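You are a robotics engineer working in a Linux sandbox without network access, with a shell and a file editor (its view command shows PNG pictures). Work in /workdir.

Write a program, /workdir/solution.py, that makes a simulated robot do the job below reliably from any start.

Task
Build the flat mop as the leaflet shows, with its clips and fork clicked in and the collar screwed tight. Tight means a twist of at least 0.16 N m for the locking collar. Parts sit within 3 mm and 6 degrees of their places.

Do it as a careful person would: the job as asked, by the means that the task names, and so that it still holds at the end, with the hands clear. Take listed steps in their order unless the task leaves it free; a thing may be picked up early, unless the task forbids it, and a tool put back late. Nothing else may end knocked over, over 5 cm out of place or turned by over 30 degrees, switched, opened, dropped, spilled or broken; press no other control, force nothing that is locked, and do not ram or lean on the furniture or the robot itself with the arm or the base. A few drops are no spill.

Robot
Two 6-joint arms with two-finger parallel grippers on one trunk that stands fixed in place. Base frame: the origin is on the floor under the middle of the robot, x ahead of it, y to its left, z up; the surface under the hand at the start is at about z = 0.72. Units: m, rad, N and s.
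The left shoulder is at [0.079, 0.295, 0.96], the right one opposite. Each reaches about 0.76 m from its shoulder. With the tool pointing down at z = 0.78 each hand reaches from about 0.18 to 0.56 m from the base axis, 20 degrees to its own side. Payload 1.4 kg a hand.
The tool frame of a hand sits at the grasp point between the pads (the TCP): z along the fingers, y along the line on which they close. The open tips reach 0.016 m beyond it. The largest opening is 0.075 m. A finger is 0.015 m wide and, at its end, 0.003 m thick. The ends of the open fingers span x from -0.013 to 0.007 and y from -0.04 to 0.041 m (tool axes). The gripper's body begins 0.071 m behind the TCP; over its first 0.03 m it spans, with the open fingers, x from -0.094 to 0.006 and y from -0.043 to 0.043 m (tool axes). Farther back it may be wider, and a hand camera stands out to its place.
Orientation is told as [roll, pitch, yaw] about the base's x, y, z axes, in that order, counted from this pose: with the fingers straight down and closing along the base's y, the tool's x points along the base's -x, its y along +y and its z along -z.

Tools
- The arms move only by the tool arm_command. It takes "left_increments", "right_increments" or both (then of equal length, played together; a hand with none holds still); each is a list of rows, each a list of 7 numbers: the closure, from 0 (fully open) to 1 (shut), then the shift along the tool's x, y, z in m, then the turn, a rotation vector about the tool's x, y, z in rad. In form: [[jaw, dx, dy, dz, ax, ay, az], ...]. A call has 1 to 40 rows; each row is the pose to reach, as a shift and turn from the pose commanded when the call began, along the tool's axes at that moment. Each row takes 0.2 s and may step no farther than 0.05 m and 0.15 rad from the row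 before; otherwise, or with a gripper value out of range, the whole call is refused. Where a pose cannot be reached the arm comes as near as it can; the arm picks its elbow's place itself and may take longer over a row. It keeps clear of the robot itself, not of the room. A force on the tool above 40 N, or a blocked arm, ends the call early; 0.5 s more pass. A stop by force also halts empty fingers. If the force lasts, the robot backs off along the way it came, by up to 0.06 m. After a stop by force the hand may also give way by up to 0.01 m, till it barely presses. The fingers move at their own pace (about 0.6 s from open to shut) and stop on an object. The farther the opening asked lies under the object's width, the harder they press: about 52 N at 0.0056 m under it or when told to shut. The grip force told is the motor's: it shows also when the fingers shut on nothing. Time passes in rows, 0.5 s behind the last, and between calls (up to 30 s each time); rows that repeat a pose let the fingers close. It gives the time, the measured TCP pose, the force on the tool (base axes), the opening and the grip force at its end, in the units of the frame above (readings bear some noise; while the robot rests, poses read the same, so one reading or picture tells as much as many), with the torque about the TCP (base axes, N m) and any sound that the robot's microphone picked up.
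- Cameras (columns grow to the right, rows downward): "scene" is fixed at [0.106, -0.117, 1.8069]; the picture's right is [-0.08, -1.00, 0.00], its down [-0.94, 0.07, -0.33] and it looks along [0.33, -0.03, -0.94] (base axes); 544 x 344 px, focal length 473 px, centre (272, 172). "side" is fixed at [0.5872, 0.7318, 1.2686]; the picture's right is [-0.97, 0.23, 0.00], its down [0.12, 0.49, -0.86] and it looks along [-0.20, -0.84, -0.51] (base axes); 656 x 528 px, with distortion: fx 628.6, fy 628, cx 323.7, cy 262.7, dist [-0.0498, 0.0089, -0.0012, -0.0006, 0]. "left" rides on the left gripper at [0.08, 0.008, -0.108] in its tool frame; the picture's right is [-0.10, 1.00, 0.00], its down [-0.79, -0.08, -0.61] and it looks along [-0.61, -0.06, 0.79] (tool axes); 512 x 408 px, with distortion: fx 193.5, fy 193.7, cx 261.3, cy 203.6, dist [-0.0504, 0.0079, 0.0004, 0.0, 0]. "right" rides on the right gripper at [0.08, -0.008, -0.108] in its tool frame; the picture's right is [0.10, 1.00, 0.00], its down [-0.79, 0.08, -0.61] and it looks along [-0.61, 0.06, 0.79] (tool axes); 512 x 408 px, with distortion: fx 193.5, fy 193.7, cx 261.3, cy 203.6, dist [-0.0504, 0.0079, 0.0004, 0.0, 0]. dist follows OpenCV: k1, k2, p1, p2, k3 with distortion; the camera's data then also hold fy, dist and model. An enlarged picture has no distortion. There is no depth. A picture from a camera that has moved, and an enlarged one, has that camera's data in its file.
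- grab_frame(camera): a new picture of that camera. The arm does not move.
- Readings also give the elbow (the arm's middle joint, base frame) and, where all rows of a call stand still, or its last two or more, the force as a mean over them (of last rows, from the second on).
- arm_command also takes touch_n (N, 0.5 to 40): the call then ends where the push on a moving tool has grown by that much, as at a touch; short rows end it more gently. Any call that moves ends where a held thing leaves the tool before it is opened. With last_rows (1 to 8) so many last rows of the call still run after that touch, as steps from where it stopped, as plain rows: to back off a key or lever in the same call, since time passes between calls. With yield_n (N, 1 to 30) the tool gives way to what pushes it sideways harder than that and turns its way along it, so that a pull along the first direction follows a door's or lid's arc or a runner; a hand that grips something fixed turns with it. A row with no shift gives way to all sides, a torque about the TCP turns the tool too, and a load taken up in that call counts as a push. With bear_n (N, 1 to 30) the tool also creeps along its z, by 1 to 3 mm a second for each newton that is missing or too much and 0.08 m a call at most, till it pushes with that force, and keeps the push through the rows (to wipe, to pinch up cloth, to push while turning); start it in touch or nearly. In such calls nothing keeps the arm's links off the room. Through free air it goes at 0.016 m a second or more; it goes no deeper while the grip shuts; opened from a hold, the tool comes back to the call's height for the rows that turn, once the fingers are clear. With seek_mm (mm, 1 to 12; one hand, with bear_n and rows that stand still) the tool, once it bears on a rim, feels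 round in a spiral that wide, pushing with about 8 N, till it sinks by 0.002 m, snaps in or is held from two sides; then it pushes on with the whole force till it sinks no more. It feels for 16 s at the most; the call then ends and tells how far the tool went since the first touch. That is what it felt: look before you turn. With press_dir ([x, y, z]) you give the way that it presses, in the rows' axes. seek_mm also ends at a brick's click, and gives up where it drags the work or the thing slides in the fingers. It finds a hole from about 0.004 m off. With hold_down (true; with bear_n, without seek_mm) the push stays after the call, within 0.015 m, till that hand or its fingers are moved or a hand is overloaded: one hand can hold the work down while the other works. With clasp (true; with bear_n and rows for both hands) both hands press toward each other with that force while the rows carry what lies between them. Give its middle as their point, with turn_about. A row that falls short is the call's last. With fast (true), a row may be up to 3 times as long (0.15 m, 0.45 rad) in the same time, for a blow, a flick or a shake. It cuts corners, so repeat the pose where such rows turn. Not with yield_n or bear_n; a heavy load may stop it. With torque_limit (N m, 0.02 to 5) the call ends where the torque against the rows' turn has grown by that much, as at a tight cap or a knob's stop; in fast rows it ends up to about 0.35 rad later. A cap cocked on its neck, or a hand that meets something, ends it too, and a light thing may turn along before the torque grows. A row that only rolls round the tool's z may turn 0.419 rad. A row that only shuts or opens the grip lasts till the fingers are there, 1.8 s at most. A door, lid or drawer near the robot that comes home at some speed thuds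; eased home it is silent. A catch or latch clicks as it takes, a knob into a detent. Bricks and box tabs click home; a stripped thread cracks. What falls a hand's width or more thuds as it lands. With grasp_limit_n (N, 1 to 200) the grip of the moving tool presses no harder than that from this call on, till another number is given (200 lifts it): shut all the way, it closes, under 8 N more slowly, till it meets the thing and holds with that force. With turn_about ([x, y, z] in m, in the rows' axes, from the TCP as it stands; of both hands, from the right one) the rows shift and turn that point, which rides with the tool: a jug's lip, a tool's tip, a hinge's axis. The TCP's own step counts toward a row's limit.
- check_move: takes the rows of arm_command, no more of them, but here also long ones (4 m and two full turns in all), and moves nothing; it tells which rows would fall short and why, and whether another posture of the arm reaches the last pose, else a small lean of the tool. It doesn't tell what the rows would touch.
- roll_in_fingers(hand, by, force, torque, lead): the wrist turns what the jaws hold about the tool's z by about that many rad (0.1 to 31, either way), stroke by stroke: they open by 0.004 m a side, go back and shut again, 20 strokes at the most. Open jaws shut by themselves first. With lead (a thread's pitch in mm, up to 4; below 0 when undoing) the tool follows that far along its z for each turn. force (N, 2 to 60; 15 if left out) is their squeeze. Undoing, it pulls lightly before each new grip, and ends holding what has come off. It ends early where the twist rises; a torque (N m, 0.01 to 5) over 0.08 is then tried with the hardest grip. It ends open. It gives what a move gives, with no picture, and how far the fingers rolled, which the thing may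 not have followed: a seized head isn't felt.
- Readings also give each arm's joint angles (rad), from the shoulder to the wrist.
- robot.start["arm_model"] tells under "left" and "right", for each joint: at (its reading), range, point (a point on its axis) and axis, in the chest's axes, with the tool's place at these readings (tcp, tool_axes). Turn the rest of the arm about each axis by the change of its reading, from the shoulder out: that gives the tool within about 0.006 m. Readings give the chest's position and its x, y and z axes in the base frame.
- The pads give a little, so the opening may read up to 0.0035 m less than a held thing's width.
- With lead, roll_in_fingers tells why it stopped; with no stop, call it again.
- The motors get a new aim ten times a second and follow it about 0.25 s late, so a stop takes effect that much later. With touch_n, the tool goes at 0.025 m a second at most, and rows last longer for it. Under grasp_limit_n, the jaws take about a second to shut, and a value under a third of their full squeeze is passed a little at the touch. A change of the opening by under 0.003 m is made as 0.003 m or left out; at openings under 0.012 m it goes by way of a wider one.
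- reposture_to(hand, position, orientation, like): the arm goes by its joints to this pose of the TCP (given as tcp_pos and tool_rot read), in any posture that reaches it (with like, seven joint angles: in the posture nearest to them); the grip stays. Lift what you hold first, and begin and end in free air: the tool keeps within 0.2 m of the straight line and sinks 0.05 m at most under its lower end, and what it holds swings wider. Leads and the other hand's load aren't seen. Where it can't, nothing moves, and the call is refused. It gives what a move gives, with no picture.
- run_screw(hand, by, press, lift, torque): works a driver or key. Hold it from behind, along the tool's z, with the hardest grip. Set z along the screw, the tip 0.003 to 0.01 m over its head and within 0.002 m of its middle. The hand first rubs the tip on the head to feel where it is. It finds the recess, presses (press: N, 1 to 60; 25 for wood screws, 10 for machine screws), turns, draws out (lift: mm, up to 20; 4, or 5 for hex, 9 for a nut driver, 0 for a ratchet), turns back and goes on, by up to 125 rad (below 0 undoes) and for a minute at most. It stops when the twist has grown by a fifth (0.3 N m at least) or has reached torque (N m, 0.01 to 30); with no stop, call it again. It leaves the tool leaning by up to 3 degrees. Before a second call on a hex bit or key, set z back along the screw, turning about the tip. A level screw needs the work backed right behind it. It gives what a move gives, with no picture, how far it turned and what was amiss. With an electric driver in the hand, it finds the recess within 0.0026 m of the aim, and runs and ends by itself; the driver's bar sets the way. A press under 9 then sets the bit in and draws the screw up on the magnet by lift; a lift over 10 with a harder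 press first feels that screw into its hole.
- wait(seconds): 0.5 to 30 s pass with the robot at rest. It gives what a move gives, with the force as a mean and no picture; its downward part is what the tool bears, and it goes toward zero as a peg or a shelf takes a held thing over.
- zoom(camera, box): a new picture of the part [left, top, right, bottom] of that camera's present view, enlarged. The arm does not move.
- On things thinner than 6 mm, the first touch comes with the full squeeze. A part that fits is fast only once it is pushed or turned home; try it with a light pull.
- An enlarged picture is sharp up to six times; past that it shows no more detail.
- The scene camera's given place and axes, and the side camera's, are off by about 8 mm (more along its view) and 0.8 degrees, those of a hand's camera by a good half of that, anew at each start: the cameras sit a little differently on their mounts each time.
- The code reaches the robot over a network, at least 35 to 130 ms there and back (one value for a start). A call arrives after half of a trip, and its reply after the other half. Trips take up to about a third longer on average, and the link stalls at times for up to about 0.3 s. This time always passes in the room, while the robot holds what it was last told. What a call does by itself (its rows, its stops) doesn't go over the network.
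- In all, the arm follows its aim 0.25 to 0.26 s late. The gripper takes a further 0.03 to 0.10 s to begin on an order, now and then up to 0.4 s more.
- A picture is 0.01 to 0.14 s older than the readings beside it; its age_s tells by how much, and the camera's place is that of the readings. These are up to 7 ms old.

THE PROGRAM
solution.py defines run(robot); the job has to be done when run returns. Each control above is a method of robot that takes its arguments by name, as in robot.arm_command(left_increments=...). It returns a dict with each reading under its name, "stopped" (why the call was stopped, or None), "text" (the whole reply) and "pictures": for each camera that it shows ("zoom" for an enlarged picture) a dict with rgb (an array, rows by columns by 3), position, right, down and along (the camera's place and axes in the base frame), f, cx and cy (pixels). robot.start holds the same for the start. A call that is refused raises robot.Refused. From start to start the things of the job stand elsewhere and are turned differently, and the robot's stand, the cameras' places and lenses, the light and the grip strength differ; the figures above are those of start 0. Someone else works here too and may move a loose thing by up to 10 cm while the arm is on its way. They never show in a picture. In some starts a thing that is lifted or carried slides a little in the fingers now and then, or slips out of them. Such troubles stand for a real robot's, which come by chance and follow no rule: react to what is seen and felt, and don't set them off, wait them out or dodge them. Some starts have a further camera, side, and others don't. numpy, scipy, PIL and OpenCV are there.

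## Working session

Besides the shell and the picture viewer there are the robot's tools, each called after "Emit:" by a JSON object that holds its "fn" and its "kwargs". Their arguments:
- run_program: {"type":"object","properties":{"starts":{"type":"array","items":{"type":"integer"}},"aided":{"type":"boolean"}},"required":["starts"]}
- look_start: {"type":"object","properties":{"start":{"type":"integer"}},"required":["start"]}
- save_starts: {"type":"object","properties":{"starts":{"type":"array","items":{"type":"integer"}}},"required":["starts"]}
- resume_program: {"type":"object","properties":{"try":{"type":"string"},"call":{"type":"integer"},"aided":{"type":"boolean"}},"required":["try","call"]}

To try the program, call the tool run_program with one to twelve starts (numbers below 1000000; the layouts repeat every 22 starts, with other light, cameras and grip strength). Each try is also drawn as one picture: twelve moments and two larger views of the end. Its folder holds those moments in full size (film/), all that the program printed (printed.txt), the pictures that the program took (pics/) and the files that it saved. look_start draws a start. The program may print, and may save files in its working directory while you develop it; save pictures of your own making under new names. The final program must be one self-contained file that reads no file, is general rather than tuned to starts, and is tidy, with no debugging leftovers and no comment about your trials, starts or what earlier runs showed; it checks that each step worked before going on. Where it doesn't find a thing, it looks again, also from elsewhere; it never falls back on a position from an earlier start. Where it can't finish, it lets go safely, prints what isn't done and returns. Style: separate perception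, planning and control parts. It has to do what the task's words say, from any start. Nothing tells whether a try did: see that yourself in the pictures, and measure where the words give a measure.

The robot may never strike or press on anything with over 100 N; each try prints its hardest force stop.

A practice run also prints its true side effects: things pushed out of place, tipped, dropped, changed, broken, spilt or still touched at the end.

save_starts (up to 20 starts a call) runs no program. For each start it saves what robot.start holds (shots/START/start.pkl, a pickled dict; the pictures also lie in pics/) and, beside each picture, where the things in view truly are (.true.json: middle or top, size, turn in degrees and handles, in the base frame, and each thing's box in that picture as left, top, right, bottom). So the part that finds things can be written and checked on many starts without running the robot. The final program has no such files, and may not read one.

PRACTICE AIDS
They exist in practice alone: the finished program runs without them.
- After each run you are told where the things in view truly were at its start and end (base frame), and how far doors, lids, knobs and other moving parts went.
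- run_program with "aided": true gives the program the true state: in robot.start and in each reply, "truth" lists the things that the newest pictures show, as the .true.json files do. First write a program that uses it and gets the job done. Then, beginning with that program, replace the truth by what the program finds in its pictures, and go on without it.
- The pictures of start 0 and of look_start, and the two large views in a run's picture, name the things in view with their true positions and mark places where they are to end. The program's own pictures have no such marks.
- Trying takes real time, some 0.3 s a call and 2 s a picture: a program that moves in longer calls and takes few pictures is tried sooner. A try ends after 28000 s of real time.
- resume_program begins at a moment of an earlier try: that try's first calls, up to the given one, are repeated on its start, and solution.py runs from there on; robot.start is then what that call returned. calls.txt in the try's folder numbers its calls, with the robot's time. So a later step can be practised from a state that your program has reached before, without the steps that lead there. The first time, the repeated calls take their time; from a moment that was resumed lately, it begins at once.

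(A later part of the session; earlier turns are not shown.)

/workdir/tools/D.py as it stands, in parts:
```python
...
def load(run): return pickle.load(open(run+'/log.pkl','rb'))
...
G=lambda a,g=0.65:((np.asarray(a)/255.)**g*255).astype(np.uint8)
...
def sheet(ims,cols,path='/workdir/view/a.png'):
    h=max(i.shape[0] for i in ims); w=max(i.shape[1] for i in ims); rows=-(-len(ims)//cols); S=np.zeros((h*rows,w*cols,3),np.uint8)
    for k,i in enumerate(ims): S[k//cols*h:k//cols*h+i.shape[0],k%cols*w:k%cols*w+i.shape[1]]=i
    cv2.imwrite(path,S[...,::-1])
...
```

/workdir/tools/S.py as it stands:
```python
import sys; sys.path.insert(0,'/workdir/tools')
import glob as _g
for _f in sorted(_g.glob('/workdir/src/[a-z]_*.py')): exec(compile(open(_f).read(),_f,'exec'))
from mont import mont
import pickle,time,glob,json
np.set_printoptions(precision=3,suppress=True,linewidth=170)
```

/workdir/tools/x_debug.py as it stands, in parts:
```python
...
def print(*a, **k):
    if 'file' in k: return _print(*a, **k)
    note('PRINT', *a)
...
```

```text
truly, at the start (base frame, m): mop plate middle [0.458, -0.11, 0.729], turned -90.0 degrees; handle socket middle [0.449, -0.364, 0.759], turned 6.0 degrees; pivot pin middle [0.582, 0.001, 0.728], turned -64.0 degrees; handle tube middle [0.536, -0.329, 0.834], turned -80.0 degrees; cloth clip middle [0.365, 0.102, 0.73], turned 53.0 degrees; cloth clip middle [0.417, 0.19, 0.73], turned 40.0 degrees; cloth clip middle [0.505, 0.125, 0.73], turned -10.0 degrees; cloth clip middle [0.634, -0.078, 0.73], turned -130.0 degrees; swivel fork middle [0.354, -0.129, 0.736], turned -28.0 degrees; locking collar middle [0.679, -0.343, 0.733], turned -31.0 degrees; brown card box lid flap middle [0.533, 0.275, 0.721], turned to 0.0 degrees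 (shut 90.0, open 0.0); brown card box right lid wing middle [0.432, 0.371, 0.721], turned to 0.0 degrees (shut 90.0, open 0.0); handle stand middle [0.536, -0.329, 0.745], turned -80.0 degrees; brown card box lid middle [0.533, 0.374, 0.721], turned to 0.0 degrees (shut 90.0, open 0.0)
truly, at the end (base frame, m): mop plate middle [0.458, -0.111, 0.729], turned -90.0 degrees; handle socket middle [0.458, -0.111, 0.783], turned 87.0 degrees; pivot pin middle [0.458, -0.099, 0.762], turned 90.0 degrees; handle tube middle [0.457, -0.111, 0.888], turned 161.0 degrees; cloth clip middle [0.481, -0.206, 0.739], turned 15.0 degrees; cloth clip middle [0.435, -0.206, 0.739], turned 79.0 degrees; cloth clip middle [0.481, -0.016, 0.739], turned -43.0 degrees; cloth clip middle [0.435, -0.016, 0.739], turned -135.0 degrees; swivel fork middle [0.458, -0.111, 0.751], turned 90.0 degrees; locking collar middle [0.458, -0.111, 0.817], turned -21.0 degrees; brown card box right lid wing middle [0.432, 0.371, 0.721], turned to 0.0 degrees (shut 90.0, open 0.0); brown card box right back ear middle [0.422, 0.478, 0.721], turned to 0.0 degrees (shut 90.0, open 0.0); handle stand middle [0.536, -0.328, 0.745], turned -80.0 degrees; brown card box right side middle [0.422, 0.587, 0.721], turned to 0.0 degrees (shut 90.0, open 0.0); brown card box lid middle [0.533, 0.374, 0.721], turned to 0.0 degrees (shut 90.0, open 0.0); brown card box lid flap middle [0.533, 0.275, 0.721], turned to 0.0 degrees (shut 90.0, open 0.0)
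truly, parts that move: brown card box lid flap turns from 90 (shut) to 0 (open) degrees: 0 at the start, 0 to 0 on the way, 0 at the end; brown card box right lid wing turns from 90 (shut) to 0 (open) degrees: 0 at the start, 0 to 0 on the way, 0 at the end; brown card box lid turns from 90 (shut) to 0 (open) degrees: 0 at the start, 0 to 0 on the way, 0 at the end; brown card box right back ear turns from 90 (shut) to 0 (open) degrees: 0 at the start, 0 to 0 on the way, 0 at the end; brown card box right side turns from 90 (shut) to 0 (open) degrees: 0 at the start, 0 to 0 on the way, 0 at the end; brown card box left lid wing turns from 90 (shut) to 0 (open) degrees: 0 at the start, 0 to 0 on the way, 0 at the end; brown card box back wall turns from 90 (shut) to 0 (open) degrees: -0 at the start, -0 to -0 on the way, -0 at the end
Trouble: the fingers missed the clip.
The clip has clicked in.
The clip has clicked in.
The clip has clicked in.
The clip has clicked in.
The fork has clicked in.
The socket is on.
The pin is on.
The tube is on.
The collar is on.
The collar has taken a twist of 0.22 N m.
Done.

start 171: the program ran to its end; ended at 1341 s after 842 calls; force stops 0; side effects: none; picture: runs/088_start171/film.png
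truly, at the start (base frame, m): mop plate middle [0.355, -0.061, 0.729], turned -108.0 degrees; handle socket middle [0.562, -0.376, 0.759], turned 77.0 degrees; pivot pin middle [0.651, 0.089, 0.728], turned -133.0 degrees; handle tube middle [0.604, -0.179, 0.834], turned -54.0 degrees; cloth clip middle [0.515, 0.02, 0.73], turned 121.0 degrees; cloth clip middle [0.376, 0.167, 0.73], turned 158.0 degrees; cloth clip middle [0.655, 0.177, 0.73], turned 112.0 degrees; cloth clip middle [0.514, 0.22, 0.73], turned 83.0 degrees; swivel fork middle [0.446, 0.163, 0.736], turned -55.0 degrees; locking collar middle [0.333, -0.279, 0.733], turned -98.0 degrees; handle stand middle [0.604, -0.179, 0.745], turned -54.0 degrees; brown card box lid flap middle [0.533, 0.375, 0.721], turned to 0.0 degrees (shut 90.0, open 0.0); brown card box right lid wing middle [0.432, 0.471, 0.721], turned to 0.0 degrees (shut 90.0, open 0.0); brown card box lid middle [0.533, 0.474, 0.721], turned to 0.0 degrees (shut 90.0, open 0.0)
truly, at the end (base frame, m): mop plate middle [0.355, -0.065, 0.729], turned -108.0 degrees; handle socket middle [0.355, -0.066, 0.783], turned 69.0 degrees; pivot pin middle [0.359, -0.055, 0.762], turned 72.0 degrees; handle tube middle [0.355, -0.066, 0.888], turned -49.0 degrees; cloth clip middle [0.407, 0.018, 0.739], turned -18.0 degrees; cloth clip middle [0.363, 0.032, 0.739], turned 152.0 degrees; cloth clip middle [0.347, -0.163, 0.739], turned 20.0 degrees; cloth clip middle [0.304, -0.148, 0.739], turned -159.0 degrees; swivel fork middle [0.355, -0.065, 0.751], turned 72.0 degrees; locking collar middle [0.355, -0.066, 0.817], turned 116.0 degrees; brown card box right lid wing middle [0.432, 0.471, 0.721], turned to 0.0 degrees (shut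 90.0, open 0.0); brown card box right back ear middle [0.422, 0.578, 0.721], turned to 0.0 degrees (shut 90.0, open 0.0); brown card box lid flap middle [0.533, 0.375, 0.721], turned to 0.0 degrees (shut 90.0, open 0.0); brown card box lid middle [0.533, 0.474, 0.721], turned to 0.0 degrees (shut 90.0, open 0.0)
truly, parts that move: brown card box lid flap turns from 90 (shut) to 0 (open) degrees: 0 at the start, 0 to 0 on the way, 0 at the end; brown card box right lid wing turns from 90 (shut) to 0 (open) degrees: 0 at the start, 0 to 0 on the way, 0 at the end; brown card box lid turns from 90 (shut) to 0 (open) degrees: 0 at the start, 0 to 0 on the way, 0 at the end; brown card box right back ear turns from 90 (shut) to 0 (open) degrees: 0 at the start, 0 to 0 on the way, 0 at the end; brown card box left lid wing turns from 90 (shut) to 0 (open) degrees: 0 at the start, 0 to 0 on the way, 0 at the end; brown card box back wall turns from 90 (shut) to 0 (open) degrees: -0 at the start, -0 to -0 on the way, -0 at the end; brown card box left back ear turns from 90 (shut) to 0 (open) degrees: 0 at the start, 0 to 0 on the way, 0 at the end
The clip has clicked in.
The clip has clicked in.
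The clip has clicked in.
The clip has clicked in.
The fork has clicked in.
The socket is on.
The pin is on.
The tube is on.
The collar is on.
The collar has taken a twist of 0.22 N m.
Done.

start 173: the program ran to its end; ended at 1411 s after 870 calls; force stops 1, the hardest at 40 N; side effects: none; picture: runs/088_start173/film.png
truly, at the start (base frame, m): mop plate middle [0.382, -0.069, 0.729], turned 158.0 degrees; handle socket middle [0.653, -0.023, 0.759], turned -83.0 degrees; pivot pin middle [0.594, -0.396, 0.728], turned 161.0 degrees; handle tube middle [0.545, -0.261, 0.834], turned -61.0 degrees; cloth clip middle [0.344, 0.193, 0.73], turned 14.0 degrees; cloth clip middle [0.688, 0.231, 0.73], turned -14.0 degrees; cloth clip middle [0.588, -0.158, 0.73], turned 56.0 degrees; cloth clip middle [0.46, 0.163, 0.73], turned 111.0 degrees; swivel fork middle [0.548, 0.07, 0.736], turned 178.0 degrees; locking collar middle [0.5, -0.381, 0.733], turned -7.0 degrees; brown card box right back ear middle [0.472, 0.528, 0.721], turned to 0.0 degrees (shut 90.0, open 0.0); brown card box right lid wing middle [0.482, 0.421, 0.721], turned to 0.0 degrees (shut 90.0, open 0.0); handle stand middle [0.545, -0.261, 0.745], turned -61.0 degrees; brown card box right side middle [0.472, 0.637, 0.721], turned to 0.0 degrees (shut 90.0, open 0.0); brown card box back wall middle [0.583, 0.528, 0.721], turned to -0.0 degrees (shut 90.0, open 0.0); brown card box lid middle [0.583, 0.424, 0.721], turned to 0.0 degrees (shut 90.0, open 0.0)
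truly, at the end (base frame, m): mop plate middle [0.398, -0.036, 0.729], turned 165.0 degrees; handle socket middle [0.398, -0.036, 0.783], turned -18.0 degrees; pivot pin middle [0.41, -0.039, 0.762], turned -15.0 degrees; handle tube middle [0.398, -0.036, 0.888], turned -168.0 degrees; cloth clip middle [0.301, -0.033, 0.739], turned -134.0 degrees; cloth clip middle [0.484, -0.082, 0.739], turned -33.0 degrees; cloth clip middle [0.496, -0.038, 0.739], turned -149.0 degrees; cloth clip middle [0.313, 0.011, 0.739], turned 109.0 degrees; swivel fork middle [0.398, -0.036, 0.751], turned -15.0 degrees; locking collar middle [0.398, -0.036, 0.817], turned -40.0 degrees; brown card box right lid wing middle [0.482, 0.421, 0.721], turned to 0.0 degrees (shut 90.0, open 0.0); brown card box right back ear middle [0.472, 0.528, 0.721], turned to 0.0 degrees (shut 90.0, open 0.0); handle stand middle [0.545, -0.261, 0.745], turned -61.0 degrees
truly, parts that move: brown card box right back ear turns from 90 (shut) to 0 (open) degrees: 0 at the start, 0 to 0 on the way, 0 at the end; brown card box right lid wing turns from 90 (shut) to 0 (open) degrees: 0 at the start, 0 to 0 on the way, 0 at the end; brown card box right side turns from 90 (shut) to 0 (open) degrees: 0 at the start, 0 to 0 on the way, 0 at the end; brown card box back wall turns from 90 (shut) to 0 (open) degrees: -0 at the start, -0 to -0 on the way, -0 at the end; brown card box lid turns from 90 (shut) to 0 (open) degrees: 0 at the start, 0 to 0 on the way, 0 at the end; brown card box lid flap turns from 90 (shut) to 0 (open) degrees: 0 at the start, 0 to 0 on the way, 0 at the end; brown card box left lid wing turns from 90 (shut) to 0 (open) degrees: 0 at the start, 0 to 0 on the way, 0 at the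 end; brown card box left back ear turns from 90 (shut) to 0 (open) degrees: 0 at the start, 0 to 0 on the way, 0 at the end
The clip has clicked in.
The clip has clicked in.
Trouble: the clip has slid too far in the fingers.
Trouble: something holds up the left hand.
Trouble: something holds up the left hand.
Trouble: the left arm stopped in row 15 (left hand): the force on the tool passed its limit at 40 N (the readings are from after the stop); the commanded pose is now the measured one.
The clip has clicked in.
The clip has clicked in.
The fork has clicked in.
The socket is on.
The pin is on.
The tube is on.
The collar is on.
The collar has taken a twist of 0.23 N m.
Done.

start 174: the program ran to its end; ended at 1385 s after 875 calls; force stops 0; side effects: none; picture: runs/088_start174/film.png
truly, at the start (base frame, m): mop plate middle [0.387, -0.145, 0.729], turned -89.0 degrees; handle socket middle [0.491, -0.117, 0.759], turned -68.0 degrees; pivot pin middle [0.546, 0.022, 0.728], turned 151.0 degrees; handle tube middle [0.448, -0.359, 0.834], turned -98.0 degrees; cloth clip middle [0.503, 0.107, 0.73], turned -140.0 degrees; cloth clip middle [0.429, 0.057, 0.73], turned -156.0 degrees; cloth clip middle [0.584, -0.232, 0.73], turned -83.0 degrees; cloth clip middle [0.607, -0.126, 0.73], turned -57.0 degrees; swivel fork middle [0.26, -0.018, 0.736], turned -130.0 degrees; locking collar middle [0.545, -0.333, 0.733], turned -104.0 degrees; brown card box right lid wing middle [0.432, 0.321, 0.721], turned to 0.0 degrees (shut 90.0, open 0.0); brown card box lid flap middle [0.533, 0.225, 0.721], turned to 0.0 degrees (shut 90.0, open 0.0); handle stand middle [0.448, -0.359, 0.745], turned -98.0 degrees; brown card box lid middle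 [0.533, 0.324, 0.721], turned to 0.0 degrees (shut 90.0, open 0.0); brown card box right back ear middle [0.422, 0.428, 0.721], turned to 0.0 degrees (shut 90.0, open 0.0); brown card box left lid wing middle [0.634, 0.321, 0.721], turned to 0.0 degrees (shut 90.0, open 0.0)
truly, at the end (base frame, m): mop plate middle [0.387, -0.153, 0.729], turned -90.0 degrees; handle socket middle [0.386, -0.152, 0.783], turned 89.0 degrees; pivot pin middle [0.387, -0.142, 0.762], turned 91.0 degrees; handle tube middle [0.387, -0.153, 0.888], turned 135.0 degrees; cloth clip middle [0.409, -0.057, 0.739], turned -16.0 degrees; cloth clip middle [0.363, -0.058, 0.739], turned 19.0 degrees; cloth clip middle [0.364, -0.248, 0.739], turned -159.0 degrees; cloth clip middle [0.41, -0.247, 0.739], turned 142.0 degrees; swivel fork middle [0.387, -0.153, 0.751], turned 91.0 degrees; locking collar middle [0.386, -0.152, 0.817], turned 95.0 degrees; handle stand middle [0.448, -0.359, 0.745], turned -98.0 degrees; brown card box right back ear middle [0.422, 0.428, 0.721], turned to 0.0 degrees (shut 90.0, open 0.0); brown card box right lid wing middle [0.432, 0.321, 0.721], turned to 0.0 degrees (shut 90.0, open 0.0); brown card box right side middle [0.422, 0.537, 0.721], turned to 0.0 degrees (shut 90.0, open 0.0); brown card box lid middle [0.533, 0.324, 0.721], turned to 0.0 degrees (shut 90.0, open 0.0); brown card box back wall middle [0.533, 0.428, 0.721], turned to -0.0 degrees (shut 90.0, open 0.0)
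truly, parts that move: brown card box right lid wing turns from 90 (shut) to 0 (open) degrees: 0 at the start, 0 to 0 on the way, 0 at the end; brown card box lid flap turns from 90 (shut) to 0 (open) degrees: 0 at the start, 0 to 0 on the way, 0 at the end; brown card box lid turns from 90 (shut) to 0 (open) degrees: 0 at the start, 0 to 0 on the way, 0 at the end; brown card box right back ear turns from 90 (shut) to 0 (open) degrees: 0 at the start, 0 to 0 on the way, 0 at the end; brown card box left lid wing turns from 90 (shut) to 0 (open) degrees: 0 at the start, 0 to 0 on the way, 0 at the end; brown card box right side turns from 90 (shut) to 0 (open) degrees: 0 at the start, 0 to 0 on the way, 0 at the end; brown card box back wall turns from 90 (shut) to 0 (open) degrees: -0 at the start, -0 to -0 on the way, -0 at the end
The clip has clicked in.
The clip has clicked in.
The clip has clicked in.
The clip has clicked in.
The fork has clicked in.
The socket is on.
The pin is on.
The tube is on.
The collar is on.
The collar has taken a twist of 0.22 N m.
Done.

start 176: the program ran to its end; ended at 1468 s after 909 calls; force stops 0; side effects: none; picture: runs/088_start176/film.png
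truly, at the start (base frame, m): mop plate middle [0.462, -0.093, 0.729], turned -89.0 degrees; handle socket middle [0.645, -0.103, 0.759], turned 95.0 degrees; pivot pin middle [0.448, 0.175, 0.728], turned 70.0 degrees; handle tube middle [0.508, -0.328, 0.834], turned -101.0 degrees; cloth clip middle [0.404, 0.083, 0.73], turned 164.0 degrees; cloth clip middle [0.634, -0.046, 0.73], turned 58.0 degrees; cloth clip middle [0.571, 0.072, 0.73], turned -161.0 degrees; cloth clip middle [0.392, 0.265, 0.73], turned -153.0 degrees; swivel fork middle [0.546, 0.167, 0.736], turned -36.0 degrees; locking collar middle [0.511, -0.432, 0.733], turned 143.0 degrees; handle stand middle [0.508, -0.328, 0.745], turned -101.0 degrees; brown card box lid flap middle [0.533, 0.325, 0.721], turned to 0.0 degrees (shut 90.0, open 0.0); brown card box right lid wing middle [0.432, 0.421, 0.721], turned to 0.0 degrees (shut 90.0, open 0.0); brown card box lid middle [0.533, 0.424, 0.721], turned to 0.0 degrees (shut 90.0, open 0.0); brown card box right back ear middle [0.422, 0.528, 0.721], turned to 0.0 degrees (shut 90.0, open 0.0); leaflet middle [0.757, -0.397, 0.853], turned -78.0 degrees
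truly, at the end (base frame, m): mop plate middle [0.458, -0.093, 0.729], turned -89.0 degrees; handle socket middle [0.458, -0.093, 0.783], turned 88.0 degrees; pivot pin middle [0.458, -0.104, 0.762], turned -89.0 degrees; handle tube middle [0.458, -0.094, 0.888], turned 149.0 degrees; cloth clip middle [0.482, -0.188, 0.739], turned -15.0 degrees; cloth clip middle [0.436, -0.188, 0.739], turned 168.0 degrees; cloth clip middle [0.433, 0.002, 0.739], turned 162.0 degrees; cloth clip middle [0.479, 0.002, 0.739], turned 30.0 degrees; swivel fork middle [0.458, -0.093, 0.751], turned 91.0 degrees; locking collar middle [0.458, -0.093, 0.817], turned -173.0 degrees; brown card box right lid wing middle [0.432, 0.421, 0.721], turned to 0.0 degrees (shut 90.0, open 0.0); brown card box right back ear middle [0.422, 0.528, 0.721], turned to 0.0 degrees (shut 90.0, open 0.0); handle stand middle [0.51, -0.329, 0.745], turned -101.0 degrees; brown card box lid flap middle [0.533, 0.325, 0.721], turned to 0.0 degrees (shut 90.0, open 0.0); brown card box lid middle [0.533, 0.424, 0.721], turned to 0.0 degrees (shut 90.0, open 0.0); brown card box right side middle [0.422, 0.637, 0.721], turned to 0.0 degrees (shut 90.0, open 0.0)
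truly, parts that move: brown card box lid flap turns from 90 (shut) to 0 (open) degrees: 0 at the start, 0 to 0 on the way, 0 at the end; brown card box right lid wing turns from 90 (shut) to 0 (open) degrees: 0 at the start, 0 to 0 on the way, 0 at the end; brown card box lid turns from 90 (shut) to 0 (open) degrees: 0 at the start, 0 to 0 on the way, 0 at the end; brown card box right back ear turns from 90 (shut) to 0 (open) degrees: 0 at the start, 0 to 0 on the way, 0 at the end; brown card box right side turns from 90 (shut) to 0 (open) degrees: 0 at the start, 0 to 0 on the way, 0 at the end; brown card box left lid wing turns from 90 (shut) to 0 (open) degrees: 0 at the start, 0 to 0 on the way, 0 at the end; brown card box back wall turns from 90 (shut) to 0 (open) degrees: -0 at the start, -0 to -0 on the way, -0 at the end; brown card box left back ear turns from 90 (shut) to 0 (open) degrees: 0 at the start, 0 to 0 on the way, 0 at the end
The clip has clicked in.
The clip has clicked in.
The clip has clicked in.
The clip has clicked in.
The fork has clicked in.
The socket is on.
The pin is on.
The tube is on.
The collar is on.
The collar has taken a twist of 0.21 N m.
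Done.

start 177: the program ran to its end; ended at 1504 s after 933 calls; force stops 0; side effects: none; picture: runs/088_start177/film.png
truly, at the start (base frame, m): mop plate middle [0.397, 0.024, 0.729], turned 4.0 degrees; handle socket middle [0.461, -0.096, 0.759], turned -173.0 degrees; pivot pin middle [0.461, -0.404, 0.728], turned -160.0 degrees; handle tube middle [0.426, -0.32, 0.834], turned -110.0 degrees; cloth clip middle [0.517, -0.094, 0.73], turned -105.0 degrees; cloth clip middle [0.4, 0.238, 0.73], turned 35.0 degrees; cloth clip middle [0.58, -0.03, 0.73], turned 121.0 degrees; cloth clip middle [0.587, -0.136, 0.73], turned 141.0 degrees; swivel fork middle [0.578, 0.166, 0.736], turned 140.0 degrees; locking collar middle [0.562, -0.285, 0.733], turned -62.0 degrees; handle stand middle [0.426, -0.32, 0.745], turned -110.0 degrees; brown card box lid flap middle [0.533, 0.325, 0.721], turned to 0.0 degrees (shut 90.0, open 0.0); brown card box right lid wing middle [0.432, 0.421, 0.721], turned to 0.0 degrees (shut 90.0, open 0.0); leaflet middle [0.798, -0.424, 0.853], turned -90.0 degrees; brown card box lid middle [0.533, 0.424, 0.721], turned to 0.0 degrees (shut 90.0, open 0.0)
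truly, at the end (base frame, m): mop plate middle [0.397, 0.023, 0.729], turned 3.0 degrees; handle socket middle [0.396, 0.023, 0.783], turned 1.0 degrees; pivot pin middle [0.407, 0.023, 0.762], turned 4.0 degrees; handle tube middle [0.396, 0.023, 0.888], turned 113.0 degrees; cloth clip middle [0.49, 0.051, 0.739], turned 159.0 degrees; cloth clip middle [0.303, -0.005, 0.739], turned 67.0 degrees; cloth clip middle [0.3, 0.041, 0.739], turned 49.0 degrees; cloth clip middle [0.493, 0.005, 0.739], turned 143.0 degrees; swivel fork middle [0.397, 0.023, 0.751], turned 4.0 degrees; locking collar middle [0.396, 0.023, 0.817], turned -11.0 degrees; handle stand middle [0.426, -0.32, 0.745], turned -110.0 degrees; brown card box right lid wing middle [0.432, 0.421, 0.721], turned to 0.0 degrees (shut 90.0, open 0.0); brown card box right back ear middle [0.422, 0.528, 0.721], turned to 0.0 degrees (shut 90.0, open 0.0); brown card box lid flap middle [0.533, 0.325, 0.721], turned to 0.0 degrees (shut 90.0, open 0.0); brown card box lid middle [0.533, 0.424, 0.721], turned to 0.0 degrees (shut 90.0, open 0.0); brown card box right side middle [0.422, 0.637, 0.721], turned to 0.0 degrees (shut 90.0, open 0.0)
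truly, parts that move: brown card box lid flap turns from 90 (shut) to 0 (open) degrees: 0 at the start, 0 to 0 on the way, 0 at the end; brown card box right lid wing turns from 90 (shut) to 0 (open) degrees: 0 at the start, 0 to 0 on the way, 0 at the end; brown card box lid turns from 90 (shut) to 0 (open) degrees: 0 at the start, 0 to 0 on the way, 0 at the end; brown card box right back ear turns from 90 (shut) to 0 (open) degrees: 0 at the start, 0 to 0 on the way, 0 at the end; brown card box right side turns from 90 (shut) to 0 (open) degrees: 0 at the start, 0 to 0 on the way, 0 at the end; brown card box left lid wing turns from 90 (shut) to 0 (open) degrees: 0 at the start, 0 to 0 on the way, 0 at the end; brown card box back wall turns from 90 (shut) to 0 (open) degrees: -0 at the start, -0 to -0 on the way, -0 at the end
The clip has clicked in.
The clip has clicked in.
The clip has clicked in.
The clip has clicked in.
The fork has clicked in.
The socket is on.
The pin is on.
The tube is on.
The collar is on.
The collar has taken a twist of 0.23 N m.
Done.

start 178: the program ran to its end; ended at 1494 s after 936 calls; force stops 0; side effects: none; picture: runs/088_start178/film.png
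truly, at the start (base frame, m): mop plate middle [0.344, -0.077, 0.729], turned 164.0 degrees; handle socket middle [0.305, -0.205, 0.759], turned -100.0 degrees; pivot pin middle [0.41, 0.112, 0.728], turned -94.0 degrees; handle tube middle [0.563, -0.331, 0.834], turned -55.0 degrees; cloth clip middle [0.443, 0.187, 0.73], turned 107.0 degrees; cloth clip middle [0.54, -0.062, 0.73], turned -99.0 degrees; cloth clip middle [0.506, 0.059, 0.73], turned -36.0 degrees; cloth clip middle [0.643, 0.147, 0.73], turned -79.0 degrees; swivel fork middle [0.727, 0.165, 0.736], turned 65.0 degrees; locking collar middle [0.342, -0.33, 0.733], turned -22.0 degrees; brown card box lid flap middle [0.533, 0.325, 0.721], turned to 0.0 degrees (shut 90.0, open 0.0); brown card box right lid wing middle [0.432, 0.421, 0.721], turned to 0.0 degrees (shut 90.0, open 0.0); brown card box lid middle [0.533, 0.424, 0.721], turned to 0.0 degrees (shut 90.0, open 0.0); handle stand middle [0.563, -0.331, 0.745], turned -55.0 degrees; brown card box right back ear middle [0.422, 0.528, 0.721], turned to 0.0 degrees (shut 90.0, open 0.0); brown card box left lid wing middle [0.634, 0.421, 0.721], turned to 0.0 degrees (shut 90.0, open 0.0)
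truly, at the end (base frame, m): mop plate middle [0.342, -0.074, 0.729], turned 162.0 degrees; handle socket middle [0.342, -0.074, 0.783], turned -21.0 degrees; pivot pin middle [0.352, -0.077, 0.762], turned -18.0 degrees; handle tube middle [0.342, -0.074, 0.888], turned -26.0 degrees; cloth clip middle [0.244, -0.067, 0.739], turned 45.0 degrees; cloth clip middle [0.439, -0.081, 0.739], turned -150.0 degrees; cloth clip middle [0.258, -0.023, 0.739], turned 129.0 degrees; cloth clip middle [0.425, -0.125, 0.739], turned -135.0 degrees; swivel fork middle [0.342, -0.074, 0.751], turned 162.0 degrees; locking collar middle [0.342, -0.074, 0.817], turned 174.0 degrees; brown card box right lid wing middle [0.432, 0.421, 0.721], turned to 0.0 degrees (shut 90.0, open 0.0); brown card box right back ear middle [0.422, 0.528, 0.721], turned to 0.0 degrees (shut 90.0, open 0.0); brown card box lid flap middle [0.533, 0.325, 0.721], turned to 0.0 degrees (shut 90.0, open 0.0); brown card box lid middle [0.533, 0.424, 0.721], turned to 0.0 degrees (shut 90.0, open 0.0); handle stand middle [0.563, -0.331, 0.745], turned -55.0 degrees; brown card box right side middle [0.422, 0.637, 0.721], turned to 0.0 degrees (shut 90.0, open 0.0)
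truly, parts that move: brown card box lid flap turns from 90 (shut) to 0 (open) degrees: 0 at the start, 0 to 0 on the way, 0 at the end; brown card box right lid wing turns from 90 (shut) to 0 (open) degrees: 0 at the start, 0 to 0 on the way, 0 at the end; brown card box lid turns from 90 (shut) to 0 (open) degrees: 0 at the start, 0 to 0 on the way, 0 at the end; brown card box right back ear turns from 90 (shut) to 0 (open) degrees: 0 at the start, 0 to 0 on the way, 0 at the end; brown card box left lid wing turns from 90 (shut) to 0 (open) degrees: 0 at the start, 0 to 0 on the way, 0 at the end; brown card box right side turns from 90 (shut) to 0 (open) degrees: 0 at the start, 0 to 0 on the way, 0 at the end; brown card box back wall turns from 90 (shut) to 0 (open) degrees: -0 at the start, -0 to -0 on the way, -0 at the end; brown card box left back ear turns from 90 (shut) to 0 (open) degrees: 0 at the start, 0 to 0 on the way, 0 at the end
Trouble: the clip is not where it was.
The clip has clicked in.
The clip has clicked in.
The clip has clicked in.
The clip has clicked in.
Trouble: the fork has slid too far in the fingers.
The fork has clicked in.
The socket is on.
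The pin is on.
The tube is on.
The collar is on.
The collar has taken a twist of 0.23 N m.
Done.

start 179: the program ran to its end; ended at 1381 s after 830 calls; force stops 0; side effects: none; picture: runs/088_start179/film.png
truly, at the start (base frame, m): mop plate middle [0.403, -0.062, 0.729], turned 23.0 degrees; handle socket middle [0.653, -0.113, 0.759], turned -150.0 degrees; pivot pin middle [0.33, -0.218, 0.728], turned 58.0 degrees; handle tube middle [0.451, -0.297, 0.834], turned -61.0 degrees; cloth clip middle [0.364, 0.097, 0.73], turned 165.0 degrees; cloth clip middle [0.349, 0.241, 0.73], turned -179.0 degrees; cloth clip middle [0.501, 0.12, 0.73], turned 24.0 degrees; cloth clip middle [0.586, 0.044, 0.73], turned -141.0 degrees; swivel fork middle [0.517, 0.207, 0.736], turned -153.0 degrees; locking collar middle [0.637, -0.04, 0.733], turned -137.0 degrees; handle stand middle [0.451, -0.297, 0.745], turned -61.0 degrees; brown card box lid flap middle [0.533, 0.375, 0.721], turned to 0.0 degrees (shut 90.0, open 0.0)
truly, at the end (base frame, m): mop plate middle [0.403, -0.062, 0.729], turned 22.0 degrees; handle socket middle [0.403, -0.062, 0.783], turned -161.0 degrees; pivot pin middle [0.414, -0.058, 0.762], turned 22.0 degrees; handle tube middle [0.403, -0.063, 0.888], turned 109.0 degrees; cloth clip middle [0.499, -0.047, 0.739], turned -78.0 degrees; cloth clip middle [0.306, -0.077, 0.739], turned 57.0 degrees; cloth clip middle [0.482, -0.005, 0.739], turned 160.0 degrees; cloth clip middle [0.324, -0.12, 0.739], turned -118.0 degrees; swivel fork middle [0.403, -0.062, 0.751], turned -158.0 degrees; locking collar middle [0.403, -0.062, 0.817], turned 146.0 degrees; handle stand middle [0.451, -0.297, 0.745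], turned -61.0 degrees; brown card box right lid wing middle [0.432, 0.471, 0.721], turned to 0.0 degrees (shut 90.0, open 0.0); brown card box right back ear middle [0.422, 0.578, 0.721], turned to 0.0 degrees (shut 90.0, open 0.0); brown card box lid flap middle [0.533, 0.375, 0.721], turned to 0.0 degrees (shut 90.0, open 0.0); brown card box lid middle [0.533, 0.474, 0.721], turned to 0.0 degrees (shut 90.0, open 0.0)
truly, parts that move: brown card box lid flap turns from 90 (shut) to 0 (open) degrees: 0 at the start, 0 to 0 on the way, 0 at the end; brown card box right lid wing turns from 90 (shut) to 0 (open) degrees: 0 at the start, 0 to 0 on the way, 0 at the end; brown card box right back ear turns from 90 (shut) to 0 (open) degrees: 0 at the start, 0 to 0 on the way, 0 at the end; brown card box lid turns from 90 (shut) to 0 (open) degrees: 0 at the start, 0 to 0 on the way, 0 at the end; brown card box left lid wing turns from 90 (shut) to 0 (open) degrees: 0 at the start, 0 to 0 on the way, 0 at the end; brown card box back wall turns from 90 (shut) to 0 (open) degrees: -0 at the start, -0 to -0 on the way, -0 at the end
The clip has clicked in.
The clip has clicked in.
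The clip has clicked in.
The clip has clicked in.
The fork has clicked in.
The socket is on.
The pin is on.
The tube is on.
The collar is on.
The collar has taken a twist of 0.22 N m.
Done.

start 180: the program ran to its end; ended at 1635 s after 950 calls; force stops 0; side effects: none; picture: runs/088_start180/film.png
truly, at the start (base frame, m): mop plate middle [0.327, -0.039, 0.729], turned 84.0 degrees; handle socket middle [0.417, -0.226, 0.759], turned -175.0 degrees; pivot pin middle [0.534, -0.099, 0.728], turned -76.0 degrees; handle tube middle [0.57, -0.392, 0.834], turned -75.0 degrees; cloth clip middle [0.567, -0.214, 0.73], turned -41.0 degrees; cloth clip middle [0.364, 0.199, 0.73], turned 118.0 degrees; cloth clip middle [0.68, 0.001, 0.73], turned -25.0 degrees; cloth clip middle [0.599, -0.056, 0.73], turned 176.0 degrees; swivel fork middle [0.487, -0.194, 0.736], turned 62.0 degrees; locking collar middle [0.575, -0.298, 0.733], turned -55.0 degrees; handle stand middle [0.57, -0.392, 0.745], turned -75.0 degrees; brown card box lid flap middle [0.533, 0.275, 0.721], turned to 0.0 degrees (shut 90.0, open 0.0); brown card box right lid wing middle [0.432, 0.371, 0.721], turned to 0.0 degrees (shut 90.0, open 0.0)
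truly, at the end (base frame, m): mop plate middle [0.324, -0.047, 0.729], turned 84.0 degrees; handle socket middle [0.324, -0.047, 0.783], turned 81.0 degrees; pivot pin middle [0.325, -0.035, 0.762], turned 84.0 degrees; handle tube middle [0.324, -0.047, 0.888], turned 113.0 degrees; cloth clip middle [0.291, -0.139, 0.739], turned -17.0 degrees; cloth clip middle [0.357, 0.045, 0.739], turned -14.0 degrees; cloth clip middle [0.336, -0.144, 0.739], turned -56.0 degrees; cloth clip middle [0.311, 0.05, 0.739], turned 8.0 degrees; swivel fork middle [0.324, -0.047, 0.751], turned 84.0 degrees; locking collar middle [0.324, -0.047, 0.817], turned -152.0 degrees; brown card box right lid wing middle [0.432, 0.371, 0.721], turned to 0.0 degrees (shut 90.0, open 0.0); brown card box right back ear middle [0.422, 0.478, 0.721], turned to 0.0 degrees (shut 90.0, open 0.0); brown card box right side middle [0.422, 0.587, 0.721], turned to 0.0 degrees (shut 90.0, open 0.0); brown card box lid middle [0.533, 0.374, 0.721], turned to 0.0 degrees (shut 90.0, open 0.0); brown card box lid flap middle [0.533, 0.275, 0.721], turned to 0.0 degrees (shut 90.0, open 0.0); handle stand middle [0.569, -0.392, 0.745], turned -75.0 degrees
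truly, parts that move: brown card box lid flap turns from 90 (shut) to 0 (open) degrees: 0 at the start, 0 to 0 on the way, 0 at the end; brown card box right lid wing turns from 90 (shut) to 0 (open) degrees: 0 at the start, 0 to 0 on the way, 0 at the end; brown card box right back ear turns from 90 (shut) to 0 (open) degrees: 0 at the start, 0 to 0 on the way, 0 at the end; brown card box lid turns from 90 (shut) to 0 (open) degrees: 0 at the start, 0 to 0 on the way, 0 at the end; brown card box right side turns from 90 (shut) to 0 (open) degrees: 0 at the start, 0 to 0 on the way, 0 at the end; brown card box back wall turns from 90 (shut) to 0 (open) degrees: -0 at the start, -0 to -0 on the way, -0 at the end; brown card box left lid wing turns from 90 (shut) to 0 (open) degrees: 0 at the start, 0 to 0 on the way, 0 at the end
The clip has clicked in.
The clip has clicked in.
The clip has clicked in.
The clip has clicked in.
The fork has clicked in.
The socket is on.
The pin is on.
The tube is on.
The collar is on.
The collar has taken a twist of 0.23 N m.
Done.
```

```bash
cd /workdir && cmp solution.py final_088.py && cat > /tmp/l173.py <<'E'
from D import *
run='088_start173'
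fs=sorted(glob.glob(f'/workdir/runs/{run}/pics/*_zoom.json'),key=lambda f:int(os.path.basename(f).split('_')[0]))
for f in fs:
    n=int(os.path.basename(f).split('_')[0]); j=json.load(open(f))
    if 140<n<300 and j['position'][2]<1.7: print(n,np.round(j['position'],3),'f%d'%j['f'],end=' | ')
    elif 140<n<300: print(n,'S',end=' | ')
E
tools/py /tmp/l173.py; echo; sed -n 140,290p runs/088_start173/calls.txt | grep -v "arm_command$\|zoom$" | cut -c1-200
```

```text
151 [0.558 0.265 0.794] f1145 | 154 [ 0.414 -0.059  0.768] f1158 | 157 S | 158 S | 160 [ 0.116 -0.287  1.062] f497 | 163 S | 164 S | 165 S | 166 S | 167 S | 168 S | 169 [ 0.111 -0.325  1.062] f177 | 172 [ 0.295 -0.114  0.757] f1159 | 178 S | 179 S | 181 [ 0.116 -0.287  1.062] f502 | 183 S | 184 S | 185 S | 186 S | 187 S | 188 S | 189 [ 0.111 -0.325  1.062] f177 | 192 [0.274 0.126 0.751] f1158 | 197 S | 198 S | 201 [ 0.116 -0.287  1.063] f501 | 203 S | 204 S | 205 S | 206 S | 207 S | 208 S | 209 [ 0.111 -0.324  1.063] f177 | 213 S | 214 S | 216 [ 0.116 -0.287  1.063] f509 | 218 S | 219 S | 220 S | 221 S | 222 S | 223 S | 224 [ 0.11  -0.324  1.063] f177 | 226 [0.281 0.094 0.772] f1145 | 234 [0.236 0.09  0.784] f1150 | 241 [0.47  0.085 0.93 ] f944 | 249 [0.479 0.08  0.89 ] f1125 | 252 [ 0.529 -0.111  0.896] f1143 | 253 [ 0.529 -0.111  0.896] f293 | 259 [ 0.533 -0.114  0.888] f1143 | 260 [ 0.533 -0.114  0.888] f319 | 264 [ 0.532 -0.115  0.89 ] f1143 | 265 [ 0.532 -0.115  0.89 ] f320 | 276 [ 0.53  -0.114  0.918] f293 | 277 [ 0.53  -0.114  0.918] f1150 | 283 [0.377 0.021 0.836] f238 | 292 [0.378 0.01  0.825] f218 | 293 [0.378 0.01  0.825] f1137 | 299 [ 0.607 -0.167  0.935] f1136 | 
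```

```bash
cd /workdir && cat > /tmp/l173b.py <<'E'
from D import *
run='088_start173'; ims=[]
fs=sorted(int(os.path.basename(f).split('_')[0]) for f in glob.glob(f'/workdir/runs/{run}/pics/*_zoom.json'))
prev=[n for n in fs if n<151][-2:]
for n in prev+[151,154,158,172,179,192,198,214,226,234]:
    im=cv2.resize(G(cv2.imread(f'/workdir/runs/{run}/pics/{n:03d}_zoom.png')[...,::-1]),(360,280)); cv2.putText(im,str(n),(4,22),0,0.7,(255,255,0),2); ims.append(im)
sheet(ims,4,'/tmp/m173.png')
E
tools/py /tmp/l173b.py
```

```text
(no output)
```

View /tmp/m173.png

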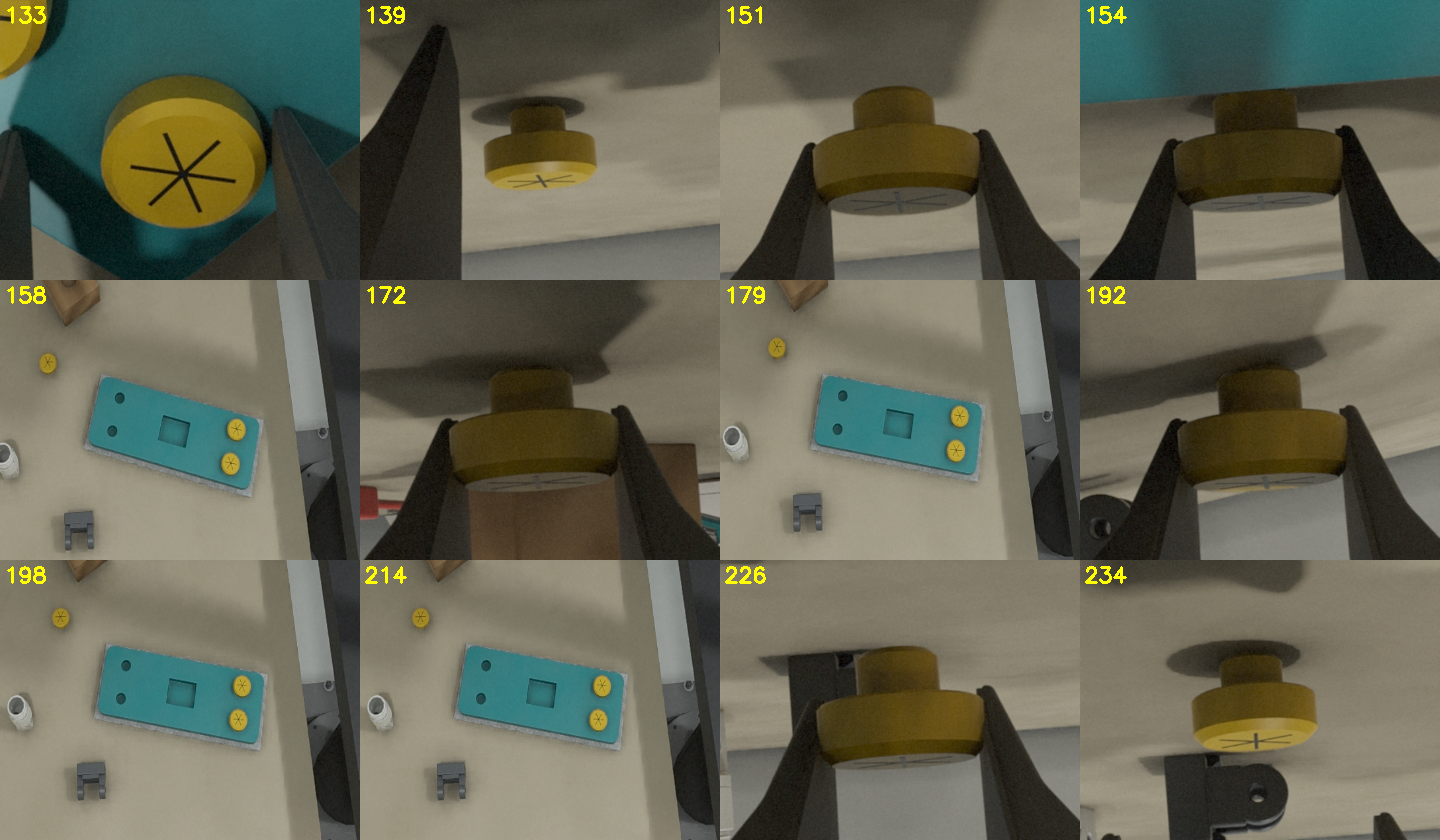

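```bash
cd /workdir; ls; cmp solution.py final_088.py && echo same; wc -l src/*; ls -d */ | head -50; ls runs 2>/dev/null | tail -20
```

```text
exp.py
final_065.py
final_067.py
final_075.py
final_080.py
final_082.py
final_084.py
final_086.py
final_088.py
pics
runs
shots
solution.py
src
src_bak_025
src_bak_030
src_bak_031
src_bak_033
src_bak_036
src_bak_042
src_bak_049
src_bak_054
src_bak_061
src_bak_064
src_bak_067
src_bak_075
src_bak_080
src_bak_082
src_bak_084
src_bak_086
src_bak_088
start0
tools
view
same
   196 src/a_geometry.py
    57 src/b_kinematics.py
   319 src/c_models.py
   298 src/d_perception.py
    70 src/e_calibration.py
   175 src/e_search.py
   302 src/e_vision.py
   155 src/f_planning.py
   265 src/g_transfer.py
   172 src/h_control.py
   273 src/i_worker.py
   392 src/j_fitter.py
    99 src/k_screw.py
   144 src/l_main.py
  2917 total
pics/
runs/
shots/
src/
src_bak_025/
src_bak_030/
src_bak_031/
src_bak_033/
src_bak_036/
src_bak_042/
src_bak_049/
src_bak_054/
src_bak_061/
src_bak_064/
src_bak_067/
src_bak_075/
src_bak_080/
src_bak_082/
src_bak_084/
src_bak_086/
src_bak_088/
start0/
tools/
view/
086_start165
086_start166
086_start167
086_start175
087_start10
087_start164
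087_start32
087_start54
088_start168
088_start169
088_start170
088_start171
088_start173
088_start174
088_start176
088_start177
088_start178
088_start179
088_start180
088_start186
```

```bash
cd /workdir; ls runs/088_start173; cat runs/088_start173/printed.txt; sed -n 130,260p runs/088_start173/calls.txt | cut -c1-220
```

```text
calls.txt
film
film.png
pics
printed.txt
solution.py
The clip has clicked in.
The clip has clicked in.
Trouble: the clip has slid too far in the fingers.
Trouble: something holds up the left hand.
Trouble: something holds up the left hand.
Trouble: the left arm stopped in row 15 (left hand): the force on the tool passed its limit at 40 N (the readings are from after the stop); the commanded pose is now the measured one.
The clip has clicked in.
The clip has clicked in.
The fork has clicked in.
The socket is on.
The pin is on.
The tube is on.
The collar is on.
The collar has taken a twist of 0.23 N m.
Done.
130 198.6 s arm_command
131 198.6 s zoom
132 198.7 s zoom
133 201.4 s arm_command
134 201.4 s zoom
135 204.1 s arm_command
136 204.1 s zoom
137 204.2 s zoom
138 204.2 s zoom
139 204.3 s zoom
140 204.4 s zoom
141 204.4 s zoom
142 204.5 s zoom
143 216.7 s arm_command
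144 216.8 s zoom
145 219.1 s arm_command
146 221.4 s arm_command
147 223.6 s arm_command
148 228.8 s arm_command
149 228.8 s zoom
150 228.9 s zoom
151 231.8 s arm_command
152 231.8 s zoom
153 234.4 s arm_command
154 234.5 s zoom
155 234.5 s zoom
156 234.6 s zoom
157 234.7 s zoom
158 234.7 s zoom
159 234.8 s zoom
160 234.8 s zoom
161 243.2 s arm_command
162 243.2 s zoom
163 245.5 s arm_command
164 248.2 s arm_command
165 250.4 s arm_command
166 254.2 s arm_command
167 254.2 s zoom
168 254.3 s zoom
169 257.1 s arm_command
170 257.1 s zoom
171 259.8 s arm_command
172 259.8 s zoom
173 259.9 s zoom
174 259.9 s zoom
175 260.0 s zoom
176 260.1 s zoom
177 260.1 s zoom
178 260.2 s zoom
179 268.2 s arm_command
180 271.8 s arm_command
181 271.8 s zoom
182 271.9 s zoom
183 274.6 s arm_command
184 274.7 s zoom
185 277.4 s arm_command
186 277.4 s zoom
187 277.5 s zoom
188 277.5 s zoom
189 277.6 s zoom
190 277.7 s zoom
191 277.7 s zoom
192 277.8 s zoom
193 285.9 s arm_command
194 285.9 s zoom
195 288.2 s arm_command
196 290.4 s arm_command
197 292.7 s arm_command
198 294.1 s arm_command
199 295.0 s arm_command
200 297.6 s arm_command
201 297.6 s zoom
202 303.6 s arm_command
203 304.6 s arm_command
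204 309.0 s arm_command
205 312.4 s arm_command
206 314.5 s arm_command
207 314.6 s zoom
208 316.8 s arm_command
209 318.8 s arm_command
210 320.5 s arm_command
211 321.9 s arm_command
212 323.4 s arm_command
213 325.1 s arm_command
214 325.2 s zoom
215 328.4 s arm_command
216 330.5 s arm_command
217 330.6 s zoom
218 330.7 s zoom
219 333.1 s arm_command
220 335.3 s arm_command
221 337.5 s arm_command
222 339.6 s arm_command
223 339.7 s zoom
224 339.9 s zoom
225 342.1 s arm_command
226 344.3 s arm_command
227 346.5 s arm_command
228 346.5 s zoom
229 346.7 s zoom
230 348.9 s arm_command
231 350.5 s arm_command
232 352.2 s arm_command
233 353.8 s arm_command
234 355.4 s arm_command
235 356.9 s arm_command
236 359.3 s arm_command
237 360.2 s arm_command
238 362.8 s arm_command
239 362.9 s zoom
240 363.1 s zoom
241 364.5 s arm_command
242 368.9 s arm_command
243 372.3 s arm_command
244 374.5 s arm_command
245 374.5 s zoom
246 376.9 s arm_command
247 379.0 s arm_command
248 379.8 s arm_command
249 381.5 s arm_command
250 383.5 s arm_command
251 385.6 s arm_command
252 386.4 s arm_command
253 388.2 s arm_command
254 388.2 s zoom
255 388.5 s zoom
256 390.4 s arm_command
257 395.1 s arm_command
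258 398.5 s arm_command
259 400.7 s arm_command
260 400.7 s zoom
```

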